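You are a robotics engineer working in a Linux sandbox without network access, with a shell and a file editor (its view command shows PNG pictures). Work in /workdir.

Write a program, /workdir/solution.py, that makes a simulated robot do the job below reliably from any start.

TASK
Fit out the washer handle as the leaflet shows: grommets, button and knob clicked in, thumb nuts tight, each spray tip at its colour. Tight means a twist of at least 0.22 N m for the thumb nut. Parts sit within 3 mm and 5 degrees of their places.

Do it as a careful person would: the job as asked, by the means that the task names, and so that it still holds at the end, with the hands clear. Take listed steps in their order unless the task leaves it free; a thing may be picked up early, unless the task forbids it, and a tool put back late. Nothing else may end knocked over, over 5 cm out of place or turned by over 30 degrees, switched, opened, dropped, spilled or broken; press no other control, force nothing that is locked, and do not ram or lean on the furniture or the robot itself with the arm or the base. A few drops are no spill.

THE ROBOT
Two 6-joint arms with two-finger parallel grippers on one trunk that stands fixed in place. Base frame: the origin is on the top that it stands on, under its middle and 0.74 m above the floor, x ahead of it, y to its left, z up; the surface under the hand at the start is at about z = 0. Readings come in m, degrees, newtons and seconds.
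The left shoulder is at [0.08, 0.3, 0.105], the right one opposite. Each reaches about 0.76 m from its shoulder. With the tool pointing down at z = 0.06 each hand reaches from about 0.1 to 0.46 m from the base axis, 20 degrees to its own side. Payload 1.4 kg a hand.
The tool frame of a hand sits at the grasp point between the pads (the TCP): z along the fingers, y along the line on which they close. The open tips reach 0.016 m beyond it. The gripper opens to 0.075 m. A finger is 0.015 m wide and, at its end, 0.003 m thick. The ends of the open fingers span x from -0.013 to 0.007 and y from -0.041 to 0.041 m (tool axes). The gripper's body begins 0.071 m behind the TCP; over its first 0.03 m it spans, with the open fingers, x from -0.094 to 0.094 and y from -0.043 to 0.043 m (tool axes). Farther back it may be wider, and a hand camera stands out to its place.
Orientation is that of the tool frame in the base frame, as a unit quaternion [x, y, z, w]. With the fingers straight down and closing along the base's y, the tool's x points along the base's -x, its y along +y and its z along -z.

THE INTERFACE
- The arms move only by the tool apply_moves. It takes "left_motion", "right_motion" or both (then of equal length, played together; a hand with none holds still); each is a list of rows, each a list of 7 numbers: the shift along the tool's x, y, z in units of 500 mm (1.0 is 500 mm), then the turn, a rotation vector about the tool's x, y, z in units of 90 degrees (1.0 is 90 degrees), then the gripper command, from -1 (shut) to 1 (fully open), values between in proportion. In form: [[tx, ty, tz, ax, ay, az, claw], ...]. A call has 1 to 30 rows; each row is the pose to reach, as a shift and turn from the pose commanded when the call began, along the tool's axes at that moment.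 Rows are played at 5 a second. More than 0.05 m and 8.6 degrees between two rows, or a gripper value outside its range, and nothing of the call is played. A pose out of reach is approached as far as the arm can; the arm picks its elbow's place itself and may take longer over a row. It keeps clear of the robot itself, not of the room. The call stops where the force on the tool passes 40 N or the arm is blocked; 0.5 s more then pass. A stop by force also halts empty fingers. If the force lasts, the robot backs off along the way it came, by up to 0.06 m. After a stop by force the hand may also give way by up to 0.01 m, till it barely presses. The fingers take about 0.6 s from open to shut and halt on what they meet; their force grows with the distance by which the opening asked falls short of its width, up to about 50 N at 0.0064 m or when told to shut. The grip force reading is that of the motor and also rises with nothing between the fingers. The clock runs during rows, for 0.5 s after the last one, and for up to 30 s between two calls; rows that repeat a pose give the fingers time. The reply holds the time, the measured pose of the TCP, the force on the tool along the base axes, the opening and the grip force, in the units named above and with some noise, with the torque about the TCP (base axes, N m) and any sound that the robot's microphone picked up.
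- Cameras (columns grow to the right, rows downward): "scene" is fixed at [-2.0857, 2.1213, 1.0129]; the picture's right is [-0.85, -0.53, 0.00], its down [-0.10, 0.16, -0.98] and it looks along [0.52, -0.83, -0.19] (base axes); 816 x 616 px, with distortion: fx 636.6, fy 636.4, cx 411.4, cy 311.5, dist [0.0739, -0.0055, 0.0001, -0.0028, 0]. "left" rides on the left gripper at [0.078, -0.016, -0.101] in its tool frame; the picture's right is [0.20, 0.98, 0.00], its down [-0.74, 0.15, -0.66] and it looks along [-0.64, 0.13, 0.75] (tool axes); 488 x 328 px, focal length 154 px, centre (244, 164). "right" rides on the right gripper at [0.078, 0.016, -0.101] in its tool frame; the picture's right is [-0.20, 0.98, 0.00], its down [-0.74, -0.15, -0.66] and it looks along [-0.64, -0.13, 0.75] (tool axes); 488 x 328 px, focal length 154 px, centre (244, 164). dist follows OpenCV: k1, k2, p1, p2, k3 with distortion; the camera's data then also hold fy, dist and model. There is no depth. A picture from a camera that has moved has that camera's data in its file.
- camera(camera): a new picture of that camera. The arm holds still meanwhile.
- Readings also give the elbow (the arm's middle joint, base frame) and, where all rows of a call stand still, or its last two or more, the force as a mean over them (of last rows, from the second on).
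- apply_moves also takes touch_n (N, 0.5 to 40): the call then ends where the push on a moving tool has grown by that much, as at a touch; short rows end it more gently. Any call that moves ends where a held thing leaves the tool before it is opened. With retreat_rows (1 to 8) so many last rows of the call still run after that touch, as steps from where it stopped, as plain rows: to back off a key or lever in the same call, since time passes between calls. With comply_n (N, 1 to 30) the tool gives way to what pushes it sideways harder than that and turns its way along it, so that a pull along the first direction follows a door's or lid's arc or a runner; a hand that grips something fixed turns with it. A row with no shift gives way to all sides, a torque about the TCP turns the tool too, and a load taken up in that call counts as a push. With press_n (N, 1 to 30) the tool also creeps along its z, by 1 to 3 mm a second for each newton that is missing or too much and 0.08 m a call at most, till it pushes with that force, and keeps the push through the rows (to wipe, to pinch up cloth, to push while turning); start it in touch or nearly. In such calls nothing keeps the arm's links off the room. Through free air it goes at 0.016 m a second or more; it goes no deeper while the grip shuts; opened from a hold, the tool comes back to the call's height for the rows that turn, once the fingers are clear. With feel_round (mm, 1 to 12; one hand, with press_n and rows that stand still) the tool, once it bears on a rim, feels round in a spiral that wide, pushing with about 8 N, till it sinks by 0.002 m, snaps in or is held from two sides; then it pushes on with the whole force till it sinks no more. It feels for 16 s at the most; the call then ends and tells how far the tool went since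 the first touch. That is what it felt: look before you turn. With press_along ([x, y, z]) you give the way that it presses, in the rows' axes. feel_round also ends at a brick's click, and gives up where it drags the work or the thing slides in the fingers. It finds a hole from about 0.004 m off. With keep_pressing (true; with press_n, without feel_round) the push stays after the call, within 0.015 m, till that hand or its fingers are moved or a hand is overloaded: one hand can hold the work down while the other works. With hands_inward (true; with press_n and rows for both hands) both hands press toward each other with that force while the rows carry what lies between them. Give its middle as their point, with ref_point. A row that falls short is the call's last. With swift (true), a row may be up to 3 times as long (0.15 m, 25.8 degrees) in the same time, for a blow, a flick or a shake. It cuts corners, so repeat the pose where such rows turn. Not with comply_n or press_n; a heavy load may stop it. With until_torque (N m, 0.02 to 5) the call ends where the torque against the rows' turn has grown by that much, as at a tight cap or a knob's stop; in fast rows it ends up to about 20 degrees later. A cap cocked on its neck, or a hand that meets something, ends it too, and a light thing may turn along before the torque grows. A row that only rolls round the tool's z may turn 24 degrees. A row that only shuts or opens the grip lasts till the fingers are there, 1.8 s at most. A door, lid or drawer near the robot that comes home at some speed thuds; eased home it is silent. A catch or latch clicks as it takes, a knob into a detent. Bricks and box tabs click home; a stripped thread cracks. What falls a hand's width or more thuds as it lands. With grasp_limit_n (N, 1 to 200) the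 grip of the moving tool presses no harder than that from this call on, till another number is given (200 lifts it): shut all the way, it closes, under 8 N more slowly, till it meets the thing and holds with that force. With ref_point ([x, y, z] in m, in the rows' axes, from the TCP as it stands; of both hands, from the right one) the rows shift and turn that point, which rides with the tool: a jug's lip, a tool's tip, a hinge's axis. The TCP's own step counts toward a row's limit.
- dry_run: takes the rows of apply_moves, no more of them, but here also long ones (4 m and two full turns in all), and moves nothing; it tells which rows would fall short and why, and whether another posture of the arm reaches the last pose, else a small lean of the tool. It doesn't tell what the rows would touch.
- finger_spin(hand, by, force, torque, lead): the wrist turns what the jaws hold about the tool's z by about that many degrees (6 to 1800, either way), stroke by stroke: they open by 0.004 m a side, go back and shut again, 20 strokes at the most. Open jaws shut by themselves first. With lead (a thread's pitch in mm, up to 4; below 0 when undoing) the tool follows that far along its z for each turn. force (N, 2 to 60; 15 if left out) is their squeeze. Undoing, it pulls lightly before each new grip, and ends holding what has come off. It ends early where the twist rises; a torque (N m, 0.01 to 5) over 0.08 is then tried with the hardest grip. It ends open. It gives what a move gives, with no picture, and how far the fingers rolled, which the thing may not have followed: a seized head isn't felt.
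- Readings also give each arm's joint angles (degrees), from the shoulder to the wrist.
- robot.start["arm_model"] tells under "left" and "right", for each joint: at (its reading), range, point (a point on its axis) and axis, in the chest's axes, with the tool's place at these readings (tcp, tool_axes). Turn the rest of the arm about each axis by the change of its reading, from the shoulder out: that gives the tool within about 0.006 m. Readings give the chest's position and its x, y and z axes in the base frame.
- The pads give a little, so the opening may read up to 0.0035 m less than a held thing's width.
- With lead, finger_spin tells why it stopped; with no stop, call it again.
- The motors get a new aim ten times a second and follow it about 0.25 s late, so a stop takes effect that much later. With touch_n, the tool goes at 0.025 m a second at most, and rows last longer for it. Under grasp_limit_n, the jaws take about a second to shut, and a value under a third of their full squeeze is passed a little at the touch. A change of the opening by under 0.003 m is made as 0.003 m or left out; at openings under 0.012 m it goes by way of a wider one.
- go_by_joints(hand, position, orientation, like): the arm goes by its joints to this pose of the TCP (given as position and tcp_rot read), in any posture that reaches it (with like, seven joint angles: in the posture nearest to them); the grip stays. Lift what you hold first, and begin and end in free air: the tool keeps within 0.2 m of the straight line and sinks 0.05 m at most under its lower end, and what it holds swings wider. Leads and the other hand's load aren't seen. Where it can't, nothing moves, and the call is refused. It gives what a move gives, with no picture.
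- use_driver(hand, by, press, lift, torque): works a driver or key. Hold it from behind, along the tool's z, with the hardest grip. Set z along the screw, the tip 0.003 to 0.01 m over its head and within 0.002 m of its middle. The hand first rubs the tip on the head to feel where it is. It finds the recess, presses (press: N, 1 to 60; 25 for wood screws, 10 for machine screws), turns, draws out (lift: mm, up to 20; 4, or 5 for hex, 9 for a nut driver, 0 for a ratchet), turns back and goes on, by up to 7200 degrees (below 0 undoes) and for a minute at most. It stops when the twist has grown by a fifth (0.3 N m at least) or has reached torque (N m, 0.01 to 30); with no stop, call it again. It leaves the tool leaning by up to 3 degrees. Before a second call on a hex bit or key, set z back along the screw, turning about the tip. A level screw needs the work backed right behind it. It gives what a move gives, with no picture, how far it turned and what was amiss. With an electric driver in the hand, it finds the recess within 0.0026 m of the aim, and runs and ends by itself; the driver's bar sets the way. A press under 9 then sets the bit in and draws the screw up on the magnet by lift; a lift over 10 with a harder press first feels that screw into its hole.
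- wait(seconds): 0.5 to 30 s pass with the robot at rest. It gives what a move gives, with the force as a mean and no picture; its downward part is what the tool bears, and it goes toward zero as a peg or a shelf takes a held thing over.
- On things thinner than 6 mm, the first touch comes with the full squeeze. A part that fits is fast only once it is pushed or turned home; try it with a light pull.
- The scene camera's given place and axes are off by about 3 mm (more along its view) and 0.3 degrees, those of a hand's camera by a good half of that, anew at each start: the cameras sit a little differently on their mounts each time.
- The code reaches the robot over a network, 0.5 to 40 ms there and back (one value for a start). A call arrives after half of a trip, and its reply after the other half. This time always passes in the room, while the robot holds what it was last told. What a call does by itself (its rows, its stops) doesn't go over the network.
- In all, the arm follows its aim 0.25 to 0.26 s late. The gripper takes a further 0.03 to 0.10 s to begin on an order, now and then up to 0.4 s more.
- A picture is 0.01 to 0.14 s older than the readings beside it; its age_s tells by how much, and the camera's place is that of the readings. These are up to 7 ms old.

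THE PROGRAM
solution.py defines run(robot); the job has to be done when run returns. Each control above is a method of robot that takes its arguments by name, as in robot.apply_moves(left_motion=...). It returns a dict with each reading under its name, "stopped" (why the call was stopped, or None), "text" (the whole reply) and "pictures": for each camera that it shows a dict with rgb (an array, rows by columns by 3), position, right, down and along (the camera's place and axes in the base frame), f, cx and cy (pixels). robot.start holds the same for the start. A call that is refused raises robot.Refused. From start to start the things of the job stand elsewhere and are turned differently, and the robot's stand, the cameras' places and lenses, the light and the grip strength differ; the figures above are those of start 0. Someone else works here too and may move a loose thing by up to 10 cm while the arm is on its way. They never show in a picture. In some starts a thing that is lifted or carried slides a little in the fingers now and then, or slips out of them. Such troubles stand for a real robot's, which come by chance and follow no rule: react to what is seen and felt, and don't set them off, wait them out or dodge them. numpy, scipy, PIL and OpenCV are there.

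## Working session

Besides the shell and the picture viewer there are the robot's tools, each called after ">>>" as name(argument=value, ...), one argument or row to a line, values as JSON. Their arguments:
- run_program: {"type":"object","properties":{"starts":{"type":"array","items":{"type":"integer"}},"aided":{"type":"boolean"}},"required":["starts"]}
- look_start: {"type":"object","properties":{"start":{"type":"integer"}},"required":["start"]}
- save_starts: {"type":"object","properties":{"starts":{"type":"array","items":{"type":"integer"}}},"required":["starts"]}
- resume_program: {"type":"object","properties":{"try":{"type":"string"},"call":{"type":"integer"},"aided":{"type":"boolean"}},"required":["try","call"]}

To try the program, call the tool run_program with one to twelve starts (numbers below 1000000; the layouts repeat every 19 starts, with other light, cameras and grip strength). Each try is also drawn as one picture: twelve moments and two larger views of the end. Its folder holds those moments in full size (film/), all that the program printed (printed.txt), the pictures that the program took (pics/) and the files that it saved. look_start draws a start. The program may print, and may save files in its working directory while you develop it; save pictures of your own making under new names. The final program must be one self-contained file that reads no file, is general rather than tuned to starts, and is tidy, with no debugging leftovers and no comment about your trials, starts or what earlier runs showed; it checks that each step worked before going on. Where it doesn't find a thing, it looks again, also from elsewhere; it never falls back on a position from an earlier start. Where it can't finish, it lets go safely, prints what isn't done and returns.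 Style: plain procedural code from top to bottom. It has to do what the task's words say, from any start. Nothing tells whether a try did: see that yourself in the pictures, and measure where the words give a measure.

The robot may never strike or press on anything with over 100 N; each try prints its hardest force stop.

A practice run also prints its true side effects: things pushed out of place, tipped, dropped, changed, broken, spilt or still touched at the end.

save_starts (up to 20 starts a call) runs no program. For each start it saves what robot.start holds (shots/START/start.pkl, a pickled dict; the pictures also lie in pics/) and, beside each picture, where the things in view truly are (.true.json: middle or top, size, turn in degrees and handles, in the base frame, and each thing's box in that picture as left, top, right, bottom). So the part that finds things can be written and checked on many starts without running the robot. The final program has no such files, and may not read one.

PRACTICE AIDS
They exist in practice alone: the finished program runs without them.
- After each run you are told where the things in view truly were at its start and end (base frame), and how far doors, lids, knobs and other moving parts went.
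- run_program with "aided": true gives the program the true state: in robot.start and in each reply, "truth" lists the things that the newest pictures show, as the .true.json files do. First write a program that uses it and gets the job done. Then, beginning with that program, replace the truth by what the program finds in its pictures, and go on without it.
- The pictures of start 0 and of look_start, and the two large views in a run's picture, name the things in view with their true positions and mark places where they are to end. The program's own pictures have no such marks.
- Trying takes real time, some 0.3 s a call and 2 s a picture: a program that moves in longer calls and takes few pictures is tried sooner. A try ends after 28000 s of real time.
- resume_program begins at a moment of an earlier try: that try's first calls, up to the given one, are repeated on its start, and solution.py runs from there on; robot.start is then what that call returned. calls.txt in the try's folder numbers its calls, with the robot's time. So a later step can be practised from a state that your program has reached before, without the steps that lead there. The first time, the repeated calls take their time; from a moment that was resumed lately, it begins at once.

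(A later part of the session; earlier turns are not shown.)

```bash
cd /workdir; cat src/p1_core.py
```

```text
"""Fit out the washer handle as its leaflet shows.

All places are in the work frame: its origin lies on the bench under the middle of the handle's panel,
x points from the robot to the handle's grip, z up. Each arm calibrates itself against the panel and
the board in every picture that its hand camera takes.
"""
import contextlib
import functools
import itertools
import re
from types import SimpleNamespace

import cv2
import numpy as np
from scipy.linalg import block_diag
from scipy.spatial import ConvexHull
from scipy.spatial.transform import Rotation

cv2.setNumThreads(1)
DEG = np.pi / 180
UP = np.array([0.0, 0.0, 1.0])


class Record(SimpleNamespace):
    """Named values. A record equals only itself."""
    __eq__, __hash__ = object.__eq__, object.__hash__


job = Record()

# ---------------------------------------------------------------- geometry


def rot_x(a):
    c, s = np.cos(a), np.sin(a)
    return np.array([[1, 0, 0], [0, c, -s], [0, s, c]])


def rot_y(a):
    c, s = np.cos(a), np.sin(a)
    return np.array([[c, 0, s], [0, 1, 0], [-s, 0, c]])


def rot_z(a):
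    c, s = np.cos(a), np.sin(a)
    return np.array([[c, -s, 0], [s, c, 0], [0, 0, 1]])


def turn(vector):
    return cv2.Rodrigues(np.asarray(vector, float))[0]


def turn_of(matrix):
    return Rotation.from_matrix(matrix).as_rotvec()


def norm(v):
    return np.sqrt(np.sum(np.square(v), axis=-1))


def unit(v):
    return v / (norm(v)[..., None] + 1e-12)


def cross(a, b):
    a, b = np.asarray(a), np.asarray(b)
    return a[..., [1, 2, 0]] * b[..., [2, 0, 1]] - a[..., [2, 0, 1]] * b[..., [1, 2, 0]]


def wrap(a):
    return (a + np.pi) % (2 * np.pi) - np.pi


def frame(position, rotation=None):
    T = np.eye(4)
    T[:3, 3] = position
    if rotation is not None:
        T[:3, :3] = rotation
    return T


def inverse(T):
    return frame(-T[:3, :3].T @ T[:3, 3], T[:3, :3].T)


def apply(T, points):
    return np.asarray(points, float) @ T[:3, :3].T + T[:3, 3]


def shifted(T, shift):
    return frame(T[:3, 3] + shift, T[:3, :3])


def nudged(T, step):
    """T shifted by step[:3] and turned about its own origin by step[3:], both in the outer frame."""
    return frame(T[:3, 3] + step[:3], turn(step[3:]) @ T[:3, :3])


def step_between(A, B):
    return np.r_[B[:3, 3] - A[:3, 3], turn_of(B[:3, :3] @ A[:3, :3].T)]


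def aligning(a, b):
    """The shortest turn that takes direction a to direction b."""
    axis = cross(a, b)
    if norm(axis) < 1e-9:
        axis = cross(a, [0.6, 0.64, 0.48]) * 1e-9
    return turn(unit(axis * 1e6) * np.arctan2(norm(cross(a, b)), np.dot(a, b)))


FINGERS_DOWN = np.diag([-1.0, 1.0, -1.0])


def tool_axes(heading, pitch=0.0, roll=0.0):
    """Fingers down, the camera facing the heading; with a pitch the fingertips point ahead."""
    return rot_z(heading) @ rot_y(-pitch) @ rot_x(roll) @ FINGERS_DOWN


# ---------------------------------------------------------------- the arms' kinematics

UPPER_ARM, FOREARM, WRIST_LINK = 0.264, np.array([0.245, 0.0, 0.06]), 0.074
HAND_LINK = np.array([-0.044, 0.0, -0.1663])
JOINT_LOW = np.array([-145, -86, -66, -176, -86, -116]) * DEG
JOINT_HIGH = np.array([145, 116, 83.5, -3.5, 86, 116]) * DEG
STIFFNESS = np.array([80.0, 80.0, 80.0, 10.0, 10.0, 10.0])
FRICTION = np.array([0.28, 0.45, 0.8, 0.7, 0.66, 0.63]) * DEG
LOAD_FRICTION = np.array([0, 0.078, 0, 0, 0, 0]) * DEG
BACKLASH = np.array([0.12, 0.04, 0.0, 0.03, 0.08, 0.08]) * DEG
LINK_WEIGHT = np.array([0.0, 1.4, 1.0, 0.45, 0.4, 0.6]) * 9.81

# An arm's calibration: base shift and turn, joint zeros, camera shift and turn, and sag per N m.
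BASE, ZEROS, MOUNT, SAG = slice(0, 6), slice(6, 12), slice(12, 18), slice(18, 24)
MODEL_MEAN = np.r_[np.zeros(18), np.array([0, 0.045, 0.12, 0.6, 1.2, 0]) * DEG]
MODEL_SPREAD = np.r_[0.3, 0.3, 0.008, np.array([0.25, 0.3, 10, 0.3, 0.7, 1.0, 2.5, 1.5, 2.5]) * DEG,
                     [0.0016] * 3, [0.15 * DEG] * 3, np.array([0.001, 0.03, 0.1, 0.5, 1.0, 0.001]) * DEG]


def chain(side, q):
    """The joints' points and axes and the tool's pose in the robot's base frame."""
    R0 = rot_z(q[0])
    R1, R2, R3 = R0 @ rot_y(q[1]), R0 @ rot_y(q[1] + q[2]), R0 @ rot_y(q[1] + q[2] + q[3])
    R5 = R3 @ rot_x(q[4]) @ rot_z(q[5])
    foot = np.array([0.06, 0.3 * side, 0.105])
    shoulder = foot + 0.02 * R0[:, 0]
    elbow = shoulder + UPPER_ARM * R1[:, 2]
    wrist = elbow + R2 @ FOREARM
    hand = wrist - WRIST_LINK * R3[:, 2]
    points = np.array([foot, shoulder, elbow, wrist, hand, hand])
    axes = np.array([UP, R0[:, 1], R0[:, 1], R0[:, 1], R3[:, 0], R5[:, 2]])
    return points, axes, frame(hand + R5 @ HAND_LINK, R5 @ FINGERS_DOWN)


def solve_joints(side, T):
    """The joint angles for tool poses (..., 4, 4) in the base frame; NaN where out of reach."""
    R = T[..., :3, :3] @ FINGERS_DOWN
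    w = T[..., :3, 3] - R @ HAND_LINK - [0.06, 0.3 * side, 0.105]
    q0 = np.arctan2(w[..., 1], w[..., 0])
    c, s = np.cos(q0)[..., None], np.sin(q0)[..., None]
    ahead, across = c * R[..., 0, :] + s * R[..., 1, :], c * R[..., 1, :] - s * R[..., 0, :]
    pitch = np.arctan2(ahead[..., 2], R[..., 2, 2])
    x = norm(w[..., :2]) - 0.02 + WRIST_LINK * np.sin(pitch)
    z = w[..., 2] + WRIST_LINK * np.cos(pitch)
    a, b, d = UPPER_ARM, norm(FOREARM), np.hypot(x, z)
    with np.errstate(invalid="ignore"):
        q1 = np.arctan2(x, z) - np.arccos((a * a + d * d - b * b) / (2 * a * d))
        q2 = np.pi - np.arccos((a * a + b * b - d * d) / (2 * a * b)) - np.arctan2(FOREARM[0], FOREARM[2])
    q4 = np.arcsin(np.clip(-across[..., 2], -1, 1))
    return np.stack([q0, q1, q2, pitch - q1 - q2, q4, np.arctan2(across[..., 0], across[..., 1])], -1)


def weight_torque(side, q):
    points, axes, tool = chain(side, q)
    middles = np.vstack([(points[:5] + points[1:]) / 2, apply(tool, [-0.04, 0, -0.1])])
    weight = np.cumsum(LINK_WEIGHT[::-1])[::-1]
    moment = np.cumsum((middles * LINK_WEIGHT[:, None])[::-1], 0)[::-1] - points * weight[:, None]
    return np.sum(cross(moment, -UP) * axes, 1)


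def base_frame(model):
    return frame(model[:3], turn(model[3:6]))


def true_chain(arm, q, lag, model=None, torque=None):
    """As chain, but for the calibrated arm and in the work frame."""
    model = arm.model if model is None else model
    torque = weight_torque(arm.side, q) if torque is None else torque
    points, axes, tool = chain(arm.side, q + model[ZEROS] + model[SAG] * torque - lag)
    base = base_frame(model)
    return apply(base, points), axes @ base[:3, :3].T, base @ tool


def tool_pose(arm):
    """Where the tool is now: by the calibrated joints, corrected by the last picture."""
    return arm.fix @ true_chain(arm, arm.q, arm.lag)[2]


def rough_joints(arm, T):
    torque = np.array([0, 6.0, 5.0, 0.2, 0, 0])
    return solve_joints(arm.side, inverse(base_frame(arm.model)) @ T) - arm.model[ZEROS] - arm.model[SAG] * torque


def joints_for(arm, T):
    q = solve_joints(arm.side, inverse(arm.fix @ base_frame(arm.model)) @ T) - arm.model[ZEROS]
    return q - arm.model[SAG] * weight_torque(arm.side, q)


def joint_room(q):
    """The least distance of any joint from its limit; negative where the pose is out of reach."""
    return np.nan_to_num(np.minimum(q - JOINT_LOW, JOINT_HIGH - q).min(-1), nan=-1.0)


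def jacobian(arm, q, point):
    points, axes, _ = true_chain(arm, q, 0.0)
    return np.vstack([cross(axes, point - points).T, axes.T])


def camera_mount(arm, model=None):
    return nudged(arm.mount, (arm.model if model is None else model)[MOUNT])


def camera_model(arm, q, lag, torque, model):
    """The hand camera's pose and how it changes with each number of the calibration."""
    points, axes, tool = true_chain(arm, q, lag, model, torque)
    camera = tool @ camera_mount(arm, model)
    eye = camera[:3, 3]
    J = np.zeros((6, 24))
    J[:, BASE] = np.eye(6)
    J[:3, 3:6] = cross(np.eye(3), eye - model[:3]).T
    J[:, ZEROS] = np.vstack([cross(axes, eye - points).T, axes.T])
    J[:3, 12:15] = J[3:, 15:18] = tool[:3, :3]
    J[:, SAG] = J[:, ZEROS] * torque
    return camera, J


def calibrate(arm, rounds=1):
    """Fit the arm's calibration to all camera poses that its pictures have given."""
    for _ in range(rounds):
        H = np.diag(arm.spread ** -2.0)
        g = H @ (arm.mean - arm.model)
        for seen, weight in arm.finger_sightings:
            H[MOUNT, MOUNT] += weight
            g[MOUNT] += weight @ (seen - arm.model[MOUNT])
        for q, lag, torque, seen, weight in arm.sightings:
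            camera, J = camera_model(arm, q, lag, torque, arm.model)
            miss = step_between(camera, seen)
            if rounds == 1:
                weight = weight / max(1.0, miss @ weight @ miss / 15)
            H += J.T @ weight @ J
            g += J.T @ weight @ miss
        arm.doubt = np.linalg.inv(H)
        arm.model = arm.model + arm.doubt @ g


# ---------------------------------------------------------------- moving

OPEN_WIDTH = 0.075


def take_readings(reply):
    for arm in job.arms:
        j, s = np.array(reply[arm.name + "_joint angles"]), arm.side
        q = np.array([-s * j[0], j[1], j[3] - 90, j[4] - 90, s * (j[5] - 90), s * j[6]]) * DEG
        points, axes, tool = chain(s, q)
        J = cross(axes, tool[:3, 3] - points).T
        q += np.linalg.solve(J.T @ J + 0.02 * np.eye(6), J.T @ (reply[arm.name + "_position"] - tool[:3, 3]))
        if arm.q is not None:
            arm.lag = np.clip(arm.lag + q - arm.q, -BACKLASH, BACKLASH)
        arm.q = q
        arm.width = reply[arm.name + "_gripper_width"]
    job.reply = reply
    for sound in re.findall(r"snap|pop", " ".join(re.findall(r"heard: (.*)", reply["text"]))):
        hear(sound)
    return reply


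def hear(sound):
    """A snap tells that the part under the working hand has clicked in, a pop that it has come loose."""
    tips = np.array([apply(tool_pose(arm), [0, 0, 0.012]) for arm in job.arms])
    part = min((part for part in job.parts if part.kind in CLICKING), key=lambda part: norm(tips - part.seat[:3, 3]).min())
    part.clicked, part.pushes = sound == "snap", 0
    part.fitted &= part.clicked
    note(sound + str(job.parts.index(part)))


def anchor(arm):
    """Command the pose that the arm stands in, so that the commanded pose is known again."""
    aim = np.clip(arm.q, JOINT_LOW, JOINT_HIGH)
    T = chain(arm.side, aim)[2]
    with contextlib.suppress(job.robot.Refused):
        take_readings(job.robot.go_by_joints(hand=arm.name, position=T[:3, 3].tolist(),
                                             orientation=Rotation.from_matrix(T[:3, :3]).as_quat().tolist(),
                                             like=list(job.reply[arm.name + "_joint angles"])))
        arm.aim = aim
    arm.anchored, arm.calls = True, 0


def small_steps(side, a, b):
    """Joint aims from a to b, each within a row's limits of the one before."""
    for count in itertools.count(1):
        aims = [a + (b - a) * k / count for k in range(count + 1)]
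        poses = [chain(side, aim)[2] for aim in aims]
        steps = np.array([step_between(A, B) for A, B in zip(poses, poses[1:])])
        if norm(steps[:, :3]).max() < 0.048 and norm(steps[:, 3:]).max() < 8.2 * DEG:
            return aims[1:]


def play(arm, aims, width=None):
    """Send joint aims as rows. Gives whether all of them were played."""
    if width is not None:
        arm.claw = float(np.clip(2 * width / OPEN_WIDTH - 1, -1, 1))
    if np.isnan(aims).any():
        return False
    if not arm.anchored:
        anchor(arm)
    aims = [arm.aim, *np.clip(aims, JOINT_LOW - DEG, JOINT_HIGH + DEG)]
    fine = [aim for a, b in zip(aims, aims[1:]) for aim in small_steps(arm.side, a, b)]
    for first in range(0, len(fine), 20):
        start = inverse(chain(arm.side, arm.aim)[2])
        poses = [start @ chain(arm.side, aim)[2] for aim in fine[first:first + 20]]
        rows = [np.r_[T[:3, 3] / 0.5, turn_of(T[:3, :3]) / (np.pi / 2), arm.claw].tolist() for T in poses]
        try:
            reply = take_readings(job.robot.apply_moves(**{arm.name + "_motion": rows}))
        except job.robot.Refused:
            note("REFUSED")
            return False
        note(*["STOP " + line[:150] for line in reply["text"].split("\n") if "out of reach" in line or line.startswith("stopped")])
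        slipped, held = re.search(r"row (\d+).*left the tool", reply["text"]), arm.held
        if slipped:
            take_readings(job.robot.wait(seconds=0.6))
        if held and (slipped or arm.width < 0.004):
            held.last, arm.held = tool_pose(arm)[:3, 3], held if arm.width > 0.004 else None
        if reply["stopped"] or "out of reach" in reply["text"]:
            arm.aim, arm.anchored = arm.q.copy(), False
            job.shaken |= bool(reply["stopped"]) and not slipped
            # A part that has only shifted between the pads ends a call too; then the move goes on.
            rest = fine[first + int(slipped[1]):] if slipped and arm.held is held else None
            return rest is not None and (not rest or play(arm, rest))
        arm.aim, arm.calls = fine[first:first + 20][-1], arm.calls + 1
    return True


def friction_of(arm, q):
    """By how much each joint's aim has to lead it before it moves."""
    return FRICTION + LOAD_FRICTION * np.abs(weight_torque(arm.side, q))


def with_friction(arm, path):
    """Aims that lead each joint by its friction, so that the joints themselves follow the path."""
    aims, last, friction = [], arm.q, friction_of(arm, path[-1])
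    lead, lag = np.zeros(6), arm.lag
    for q in path:
        moving = np.abs(q - last) > 0.1 * DEG
        lead = np.where(moving, np.sign(q - last) * friction, lead)
        lag = np.where(moving, np.sign(q - last) * BACKLASH, lag)
        last = np.where(moving, q, last)
        aims.append(q + lead + lag)
    return aims


def line(A, B, stride):
    step = step_between(A, B)
    count = int(max(norm(step[:3]) / stride, norm(step[3:]) / (6.5 * DEG))) + 1
    return [nudged(A, step * (k + 1) / count) for k in range(count)]


def follow(arm, poses):
    path = [q for q in (joints_for(arm, T) for T in poses) if not np.isnan(q).any()]
    if not path:
        return False
    aims = with_friction(arm, path)
    return play(arm, aims + aims[-1:]) and len(path) == len(poses)


def move_straight(arm, goal, stride=0.02):
    return follow(arm, line(tool_pose(arm), goal, stride))


def approach(arm, goal):
    """Go straight to just over a pose, slowing down on the way."""
    goal = shifted(goal, 0.0015 * UP)
    way = step_between(goal, tool_pose(arm))
    return follow(arm, [nudged(goal, way * left) for left in (0.65, 0.38, 0.2, 0.08, 0)])


def set_grip(arm, width):
    return play(arm, [arm.aim] * 2, width)


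def adjust(arm, change):
    """Turn some joints by small angles, taking up their friction and backlash first. The others stay stuck."""
    way, lead, friction = np.sign(change), arm.aim - arm.q, friction_of(arm, arm.q)
    lead = way * np.clip(lead * way, 0.9 * friction, [1.7, 1.7, 1.7, 3, 3, 3] * friction)
    aim = arm.q + np.where(change != 0, change + lead + way * BACKLASH - arm.lag, 0)
    return play(arm, [*np.linspace(arm.aim, aim, 2 + int(abs(change[1]) / DEG))[1:], aim])


def touchdown(arm, point, height):
    """The joints and the tool's pose once the shoulder alone has brought a point of the tool to a height."""
    q = arm.q.copy()
    for _ in range(4):
        pose = arm.fix @ true_chain(arm, q, arm.lag)[2]
        q[1] += (height - apply(pose, point)[2]) / jacobian(arm, q, apply(pose, point))[2, 1]
    return q, pose


def over(arm, goal, gap):
    """The joints from which the shoulder alone lowers the tool by the gap, into the goal pose."""
    q = joints_for(arm, goal)
    return q + np.eye(6)[1] * gap / jacobian(arm, np.nan_to_num(q), goal[:3, 3])[2, 1]


def settle(arm, goal, point=(0, 0, 0), gap=0.0, across=0.0012, height=0.0012, lean=2.5 * DEG, yaw=0.0, tries=6):
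    """Bring a point of the tool to its place in the goal pose, or the gap above it on the shoulder's arc.

    The big joints stick and slip by millimetres, so the wrist does the last of it. Gives how far it is off.
    """
    target = apply(goal, point)
    for attempt in range(tries + 1):
        rise = apply(tool_pose(arm), point)[2] - target[2] - gap
        q, pose = touchdown(arm, point, target[2]) if gap else (arm.q, tool_pose(arm))
        miss, twist = (target - apply(pose, point))[:2], step_between(pose, goal)[3:]
        turned = 0 < yaw < abs(twist[2])
        change = np.zeros(6)
        if attempt == tries:
            break
        if norm(miss) > 0.006 or norm(twist) > lean and attempt < 2:
            change = np.nan_to_num(over(arm, goal, gap) + arm.lag - arm.q)
            change[np.abs(change) < 0.15 * DEG] = 0
        elif abs(rise) > height and attempt < tries - 2:
            change[1] = -rise / jacobian(arm, arm.q, target)[2, 1]
        elif norm(miss) > across or turned:
            J = jacobian(arm, q, target)[[0, 1, 5], 3:] * [[1], [1], [0.1 if yaw else 0]] * [1, 1, turned]
            change[3:] = np.linalg.solve(J.T @ J + 1e-4 * np.eye(3), J.T @ np.r_[miss, 0.1 * twist[2]])
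            change[np.abs(change) < 0.04 * DEG] = 0
        if not change.any() or not adjust(arm, np.clip(change, -5 * DEG, 5 * DEG)):
            break
    return norm(miss)


def pushing(arm, goal, force, point):
    """The aim at which the tool, held up in the goal pose, pushes down at a point with a force."""
    q = joints_for(arm, goal)
    give = (jacobian(arm, np.nan_to_num(q), point)[:3].T @ (-force * UP)) * (1.1 / STIFFNESS + arm.model[SAG])
    friction = friction_of(arm, arm.q)
    return q + give + np.clip(give, -friction, friction)
```

```bash
cd /workdir; cat src/p2_scene.py
```

```text
# ---------------------------------------------------------------- shapes and their edges


def box(x0, x1, y0, y1, z0, z1, paint=None, pose=None):
    return Record(kind="box", low=np.array([x0, y0, z0]), high=np.array([x1, y1, z1]), paint=paint, pose=pose)


def drum(radius, z0, z1, paint=None, x=0.0, y=0.0, bore=0.0, pose=None):
    return Record(kind="drum", low=np.array([x - radius, y - radius, z0]), high=np.array([x + radius, y + radius, z1]),
                  at=np.array([x, y]), radius=radius, bore=bore, paint=paint, pose=pose)


def placed(solids, T):
    return [Record(**{**vars(solid), "pose": T if solid.pose is None else T @ solid.pose}) for solid in solids]


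def distance_to(solid, points):
    """How far points lie outside a solid; negative inside it."""
    if solid.pose is not None:
        points = (points - solid.pose[:3, 3]) @ solid.pose[:3, :3]
    out = np.maximum(solid.low - points, points - solid.high)
    if solid.kind == "drum":
        out = np.stack([norm(points[..., :2] - solid.at) - solid.radius, out[..., 2]], -1)
    return norm(np.maximum(out, 0)) + np.minimum(out.max(-1), 0)


def segment(a, b, gap):
    """Points along an edge, each with the edge's direction."""
    a, b = np.array(a, float), np.array(b, float)
    count = max(1, int(norm(b - a) / gap))
    along = (np.arange(count)[:, None] + 0.5) / count
    return np.hstack([a + along * (b - a), np.tile(unit(b - a), (count, 1))])


def circle(x, y, z, radius, gap):
    t = np.linspace(0, 2 * np.pi, max(8, int(6.3 * radius / gap)), endpoint=False)
    return np.c_[x + radius * np.cos(t), y + radius * np.sin(t), z + 0 * t, -np.sin(t), np.cos(t), 0 * t]


def rectangle(x0, x1, y0, y1, z, gap, inset=0.0):
    corners = np.array([[x0, y0, z], [x1, y0, z], [x1, y1, z], [x0, y1, z], [x0, y0, z]])
    return np.vstack([segment(a + unit(b - a) * inset, b - unit(b - a) * inset, gap)
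                      for a, b in zip(corners, corners[1:])])


def with_contrast(edges, contrast=(0, 0, 0)):
    """Add how the colour changes from outside to inside an outline; zeros where that is not known."""
    return np.hstack([edges, np.tile(unit(np.array(contrast, float)), (len(edges), 1))])


def ray_spans(solid, starts, ways, shrink=0.0):
    """Where rays enter and leave a solid, in multiples of their ways; a miss enters after it leaves."""
    if solid.pose is not None:
        starts, ways = (starts - solid.pose[:3, 3]) @ solid.pose[:3, :3], ways @ solid.pose[:3, :3]
    ways = ways + 1e-12
    axes = slice(0, 3) if solid.kind == "box" else slice(2, 3)
    a = (solid.low[axes] + shrink - starts[..., axes]) / ways[..., axes]
    b = (solid.high[axes] - shrink - starts[..., axes]) / ways[..., axes]
    enter, leave = np.minimum(a, b).max(-1), np.maximum(a, b).min(-1)
    if solid.kind == "box":
        return enter, leave
    x, y, dx, dy = starts[..., 0] - solid.at[0], starts[..., 1] - solid.at[1], ways[..., 0], ways[..., 1]
    dd, along, off = dx * dx + dy * dy, x * dx + y * dy, x * x + y * y
    square = along * along - dd * (off - (solid.radius - shrink) ** 2)
    root = np.sqrt(np.maximum(square, 0))
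    enter = np.maximum((-along - root) / dd, enter)
    leave = np.where(square > 0, np.minimum((root - along) / dd, leave), enter - 1)
    if solid.bore:
        root = np.sqrt(np.maximum(along * along - dd * (off - (solid.bore + shrink) ** 2), 0))
        inner, outer = (-along - root) / dd, (root - along) / dd
        enter, leave = (np.where((enter > inner) & (enter < outer), outer, enter),
                        np.where((leave > inner) & (leave < outer), inner, leave))
    return enter, leave


def hidden(points, eye, solids, shrink=0.0002):
    covered = np.zeros(len(points), bool)
    for solid in solids:
        enter, leave = ray_spans(solid, points, eye - points, shrink)
        covered |= (leave > np.maximum(enter, 0)) & (enter < 1)
    return covered


# ---------------------------------------------------------------- the handle on its board

BOARD_Z, RACK_Z, PANEL_Z = 0.012, 0.032, 0.0462
TIP_COLOURS = ["red", "yellow", "green", "white", "blue"]
TIP_HOLES = [np.array([0.06, 0.1 - 0.05 * k]) for k in range(5)]
BUTTON_HOLE, SPINDLE, CLEANER_HOLE = np.array([-0.04, 0.065]), np.array([-0.04, 0.0]), np.array([-0.04, -0.065])
STUD_X, PIN_X, STUD_Y = -0.06, -0.03, 0.145
RACK_HOLES = [np.array([-0.105 + 0.05 * k, -0.34]) for k in range(5)]
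LABEL_X = 0.0334

BOARD = box(-0.14, 0.18, -0.43, 0.43, 0, BOARD_Z)
RACK = box(-0.125, 0.165, -0.355, -0.325, BOARD_Z, RACK_Z)
PANEL = box(-0.09, 0.09, -0.19, 0.19, PANEL_Z - 0.004, PANEL_Z)
TUBES = [box(-0.12, 0.15, s * 0.19 - 0.016, s * 0.19 + 0.016, BOARD_Z, 0.04) for s in (-1, 1)]
TUBES.append(box(0.133, 0.167, -0.19, 0.19, BOARD_Z, 0.04))
FIXTURE = [BOARD, RACK, PANEL] + TUBES
BENCH = box(-1, 1, -2, 2, -0.2, 0)
POSTS = [drum(0.003, PANEL_Z, PANEL_Z + height, x=x, y=y) for height, x, y in
         [(0.021, STUD_X, STUD_Y), (0.021, STUD_X, -STUD_Y), (0.009, PIN_X, STUD_Y), (0.009, PIN_X, -STUD_Y),
          (0.012, *SPINDLE)]]
# The leaflet and the washing behind the board.
BACKDROP = [box(0, 0.2, -0.22, 0.22, -0.1, 0.33, pose=frame([0.198, 0, 0], rot_y(36 * DEG))),
            box(0.205, 0.42, -0.51, -0.25, 0, 0.07), box(0.24, 0.42, -0.51, -0.25, 0, 0.145)]

LABEL_COLOURS = np.array([(180, 35, 35), (220, 185, 30), (50, 140, 60), (200, 200, 200), (50, 80, 180)])
PANEL_EDGES = np.vstack(
    [with_contrast(rectangle(-0.09, 0.09, -0.19, 0.19, PANEL_Z, 0.008, 0.004), (-1, -1, -1)),
     with_contrast(circle(*BUTTON_HOLE, PANEL_Z, 0.0102, 0.003)),
     with_contrast(circle(*CLEANER_HOLE, PANEL_Z, 0.0033, 0.002), (-1, -1, -1))]
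    + [with_contrast(circle(*hole, PANEL_Z, 0.0095, 0.004)) for hole in TIP_HOLES]
    + [with_contrast(rectangle(LABEL_X - 0.0079, LABEL_X + 0.0079, y - 0.0204, y + 0.0204, PANEL_Z + 0.0005,
                               0.003, 0.003), colour - 62) for (_, y), colour in zip(TIP_HOLES, LABEL_COLOURS)])
BOARD_EDGES = np.vstack(
    [with_contrast(rectangle(-0.137, 0.177, -0.427, 0.427, BOARD_Z, 0.008, 0.004), (0.5, 0.6, 1)),
     with_contrast(rectangle(-0.125, 0.165, -0.355, -0.325, RACK_Z, 0.008, 0.002))]
    + [with_contrast(circle(*hole, RACK_Z, 0.006, 0.004)) for hole in RACK_HOLES])


def board_edges():
    """The board's edges in the work frame, which moves with the handle."""
    return np.c_[apply(job.board, BOARD_EDGES[:, :3]), BOARD_EDGES[:, 3:]]


def rack_holes():
    return apply(job.board, np.c_[RACK_HOLES, [RACK_Z] * len(RACK_HOLES)])[:, :2]


# ---------------------------------------------------------------- pictures

POSE_NOISE = np.diag(np.r_[[0.0006] * 3, [0.15 * DEG] * 3] ** 2)


def project(view, points):
    local = (points - view.pose[:3, 3]) @ view.pose[:3, :3]
    return local[..., :2] / np.maximum(local[..., 2:], 1e-3) * view.f + view.centre, local[..., 2]


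def sample(image, pixels, how=cv2.INTER_LINEAR):
    pixels = pixels.astype(np.float32)
    return cv2.remap(image, pixels[..., 0], pixels[..., 1], how)


def in_sight(view, pixels, depth):
    """Whether pixels lie in the picture and are not covered by the hand."""
    height, width = view.free.shape
    u, v = np.clip(pixels[..., 0], 0, width - 1), np.clip(pixels[..., 1], 0, height - 1)
    return (depth > 0.02) & view.free[np.rint(v).astype(int), np.rint(u).astype(int)]


def find_edges(view, edges, reach):
    """Search the picture across each model edge. Gives the edges found, their pixels, normals and weights."""
    pixels, depth = project(view, edges[:, :3])
    keep = np.flatnonzero(in_sight(view, pixels, depth))
    if not len(keep):
        return keep, np.zeros((0, 2)), np.zeros((0, 2)), np.zeros(0)
    pixels = pixels[keep]
    along = unit(project(view, edges[keep, :3] + 1e-4 * edges[keep, 3:6])[0] - pixels)
    normals = along[:, ::-1] * [1, -1]
    offsets = np.arange(-reach - 1, reach + 1.01, 0.5)
    grid = pixels[:, None] + offsets[:, None] * normals[:, None]
    profile = sum(sample(view.image, grid + k * along[:, None], cv2.INTER_CUBIC) for k in (-0.5, 0.5)) / 2
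    change, contrast, offsets = profile[:, 2:] - profile[:, :-2], edges[keep, None, 6:9], offsets[2:-2]
    slope = np.where(contrast.any(-1), np.maximum(np.sum(change * contrast, -1), 0), norm(change))
    left, mid, right = slope[:, :-2], slope[:, 1:-1], slope[:, 2:]
    score = np.where((mid >= left) & (mid >= right), np.sqrt(mid) * np.exp(-(offsets / reach) ** 2 * 0.6), 0)
    best = (np.arange(len(keep)), score.argmax(1))
    offset = offsets[best[1]] + 0.25 * (left - right)[best] / np.minimum((left - 2 * mid + right)[best], -1e-6)
    weights = np.where((score[best] > 0) & (mid[best] > 7), np.minimum(mid[best] / 22, 1), 0)
    return keep, pixels + normals * offset[:, None], normals, weights


def edge_misses(view, points, pixels, normals):
    """How far the found edges lie from the points, and how a shift of each point changes that."""
    at, depth = project(view, points)
    gradient = np.c_[normals * view.f, -np.sum(normals * (at - view.centre), 1)] / depth[:, None]
    return np.sum((pixels - at) * normals, 1), gradient @ view.pose[:3, :3].T


def fit_camera(view, start, doubt, reaches, edges=None):
    """Fit the camera's pose to some edges, or all the fixture's. Gives the fit's weight, its hits and their share."""
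    expected, prior = view.pose, np.linalg.inv(doubt)
    view.pose, eye = start, start[:3, 3]
    edges = np.vstack([PANEL_EDGES, board_edges()]) if edges is None else edges
    edges = edges[norm(edges[:, :3] - eye) < 0.5]
    edges = edges[~hidden(edges[:, :3], eye, view.covers)]
    for reach in reaches:
        keep, pixels, normals, weights = find_edges(view, edges, reach)
        points = edges[keep, :3]
        if reach > 6:
            on_label = np.abs(points[:, 2] - PANEL_Z - 0.0005) < 1e-4
            weights = weights * edges[keep, 6:].any(1) * np.where(on_label, 0.3, 1)
        for _ in range(3):
            miss, gradient = edge_misses(view, points, pixels, normals)
            J = -np.hstack([gradient, cross(points - view.pose[:3, 3], gradient)])
            w = weights / (1 + (miss / (0.22 * reach)) ** 2) ** (2 if reach < 6 else 1) / (0.4 * min(reach, 6)) ** 2
            H = J.T @ (J * w[:, None])
            step = np.linalg.solve(H + prior, J.T @ (w * miss) + prior @ step_between(view.pose, expected))
            view.pose = nudged(view.pose, step)
    hits = np.sum((np.abs(miss) < 0.6) & (weights > 0))
    return H, hits, hits / max(len(keep), 1)


def snapshot(arm):
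    """A picture of the arm's camera, placed where the calibration expects it."""
    picture = job.robot.camera(camera=arm.name)["pictures"][arm.name]
    read = frame(picture["position"], np.c_[picture["right"], picture["down"], picture["along"]])
    q = solve_joints(arm.side, read @ inverse(arm.mount))
    if not np.isnan(q).any():
        arm.lag, arm.q = np.clip(arm.lag + q - arm.q, -BACKLASH, BACKLASH), q
    view = Record(arm=arm, image=picture["rgb"].astype(np.float32), f=picture["f"], q=arm.q, lag=arm.lag,
                  centre=np.array([picture["cx"], picture["cy"]]) - 0.5, width=arm.width,
                  torque=weight_torque(arm.side, arm.q), covers=[*FIXTURE], free=free_of_hand(arm, arm.width), maps=None)
    expect_camera(view)
    for part in job.parts:
        if part.pose is not None:
            view.covers += placed(part.kind.solids, tool_pose(arm) @ arm.grip if part is arm.held else part.pose)
    return view


def expect_camera(view):
    view.pose, J = camera_model(view.arm, view.q, view.lag, view.torque, view.arm.model)
    view.doubt = J @ view.arm.doubt @ J.T + POSE_NOISE


def sighting(view, weight):
    return view.q, view.lag, view.torque, view.pose, weight @ np.linalg.inv(np.eye(6) + POSE_NOISE @ weight)


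def learn_from(view, weight):
    arm = view.arm
    arm.sightings.append(sighting(view, weight))
    if len(arm.sightings) > 60:
        del arm.sightings[job.random.integers(14, 44)]
    calibrate(arm, 3 if len(arm.sightings) < 6 else 1)


def place_camera(view):
    """Find the camera's pose in a picture: near where it is expected, or else farther round. Gives the fit's weight."""
    expect_camera(view)
    expected, fits = view.pose, []
    blur = np.sqrt(np.trace(view.doubt[:3, :3]) / 0.16 ** 2 + np.trace(view.doubt[3:, 3:])) * view.f
    for leeway, widest, handicap in ((2, 2.2 * blur, 0.0), (12, max(2.2 * blur, 10), 0.1)):
        if all(fit[0] < 0.7 for fit in fits):
            view.pose, reaches = expected, [r for r in (14, 9, 6, 4) if r < widest] + [3, 2, 1.5]
            weight, hits, share = fit_camera(view, expected, view.doubt * leeway, reaches)
            fits.append(((share - handicap) * (hits > 24), weight, view.pose))
    share, weight, pose = max(fits, key=lambda fit: fit[0])
    view.fitted = share > 0.45
    view.pose = pose if view.fitted else expected
    note(*["UNFIT %d %.2f" % (hits, share)] * (not view.fitted), *["wide"] * bool(view.fitted and pose is not fits[0][2]))
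    return weight


def look(arm, learn=True):
    """Take a picture, find the camera's pose in it and correct the arm's calibration by that."""
    view = snapshot(arm)
    weight = place_camera(view)
    if view.fitted and learn:
        learn_from(view, weight)
    arm.fix = view.pose @ inverse(camera_model(arm, view.q, view.lag, view.torque, arm.model)[0])
    return view


def recalibrate(arm, views):
    """Fit the arm's first pictures again, now that its calibration tells well where to search."""
    weights = [place_camera(view) for view in views]
    arm.sightings = [sighting(view, weight) for view, weight in zip(views, weights) if view.fitted] or arm.sightings
    arm.fix = np.eye(4)
    calibrate(arm)
    calibrate(arm)


def sight_fingers(view):
    """Learn from the open fingers' outline how the camera sits on the hand."""
    arm = view.arm
    own = Record(image=view.image, f=view.f, centre=view.centre, free=np.ones_like(view.free), covers=[],
                 pose=camera_mount(arm))
    edges = finger_edges(arm.side, view.width)
    weight, _, share = fit_camera(own, own.pose, np.diag(MODEL_SPREAD[MOUNT] ** 2), (4, 3, 2, 1.5), edges)
    if share > 0.75:
        arm.finger_sightings.append((step_between(arm.mount, own.pose), weight / 12))


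def top_view(view, xs, ys, z):
    grid = np.stack(np.broadcast_arrays(xs[:, None], ys[None, :], z), -1)
    pixels, depth = project(view, grid)
    return np.where(in_sight(view, pixels, depth)[..., None], sample(view.image, pixels), np.float32(70))


def find_panel(arm):
    """Find the panel by its row of coloured labels, with no calibration to go by. Gives the view."""
    view = snapshot(arm)
    cell, expected, guesses = 0.003, view.pose, []
    pattern = np.full((14, 92, 3), 62, np.float32)
    for k, colour in enumerate(LABEL_COLOURS[::-1]):
        left = round(39 + (k - 2) * 0.05 / cell)
        pattern[4:10, left:left + 14] = colour
    xs, ys = np.arange(-0.15, 0.25, cell), np.arange(-0.4, 0.4, cell)
    spread = np.array([0, 0, 0.008, 3 * DEG, 3 * DEG, 5 * DEG])
    for attempt in range(240):
        near = guesses[attempt % 4][1] if attempt >= 120 else expected
        view.pose = nudged(near, job.random.normal(size=6) * spread * (0.3 if attempt >= 120 else 1))
        match = cv2.matchTemplate(top_view(view, xs, ys, PANEL_Z), pattern, cv2.TM_CCOEFF_NORMED)
        _, score, _, (column, row) = cv2.minMaxLoc(np.nan_to_num(match))
        guesses.append((score, shifted(view.pose, [LABEL_X - xs[row] - 6.5 * cell, -ys[column] - 45.5 * cell, 0])))
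        guesses.sort(key=lambda guess: -guess[0])
    fits, labels = [], frame([LABEL_X, 0, PANEL_Z])
    for k, tilt in enumerate(np.arange(-9, 9.1, 1.5) * DEG):
        view.pose, start = expected, labels @ frame([0, 0, 0], rot_y(tilt)) @ inverse(labels) @ guesses[k % 3][1]
        fits.append((*fit_camera(view, start, view.doubt, (20, 15, 10, 7, 5, 4, 3, 2, 1.5)[k % 2:]), view.pose))
    weight, hits, share, view.pose = max(fits, key=lambda fit: fit[1])
    if guesses[0][0] < 0.5 or hits < 150 or share < 0.6:
        return None
    view.fitted = True
    learn_from(view, weight)
    calibrate(arm, 3)
    return view


def make_arm(name, side):
    right, along = unit(np.array([0.2028 * side, 0.9792, 0])), unit(np.array([-0.643, 0.1332 * side, 0.7541]))
    right = unit(right - along * (right @ along))
    mean = MODEL_MEAN.copy()
    mean[:2] = [-0.3, -0.1]
    return Record(name=name, side=side, q=None, aim=None, lag=np.zeros(6), claw=1.0, anchored=False, calls=0,
                  parked=False, fix=np.eye(4), mean=mean, model=mean.copy(), spread=MODEL_SPREAD.copy(),
                  doubt=np.diag(MODEL_SPREAD ** 2), sightings=[], finger_sightings=[], held=None, grip=None,
                  first_grip=None, failures=[], white=None,
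                  mount=frame([0.078, -0.0161 * side, -0.1013], np.c_[right, cross(along, right), along]))
```

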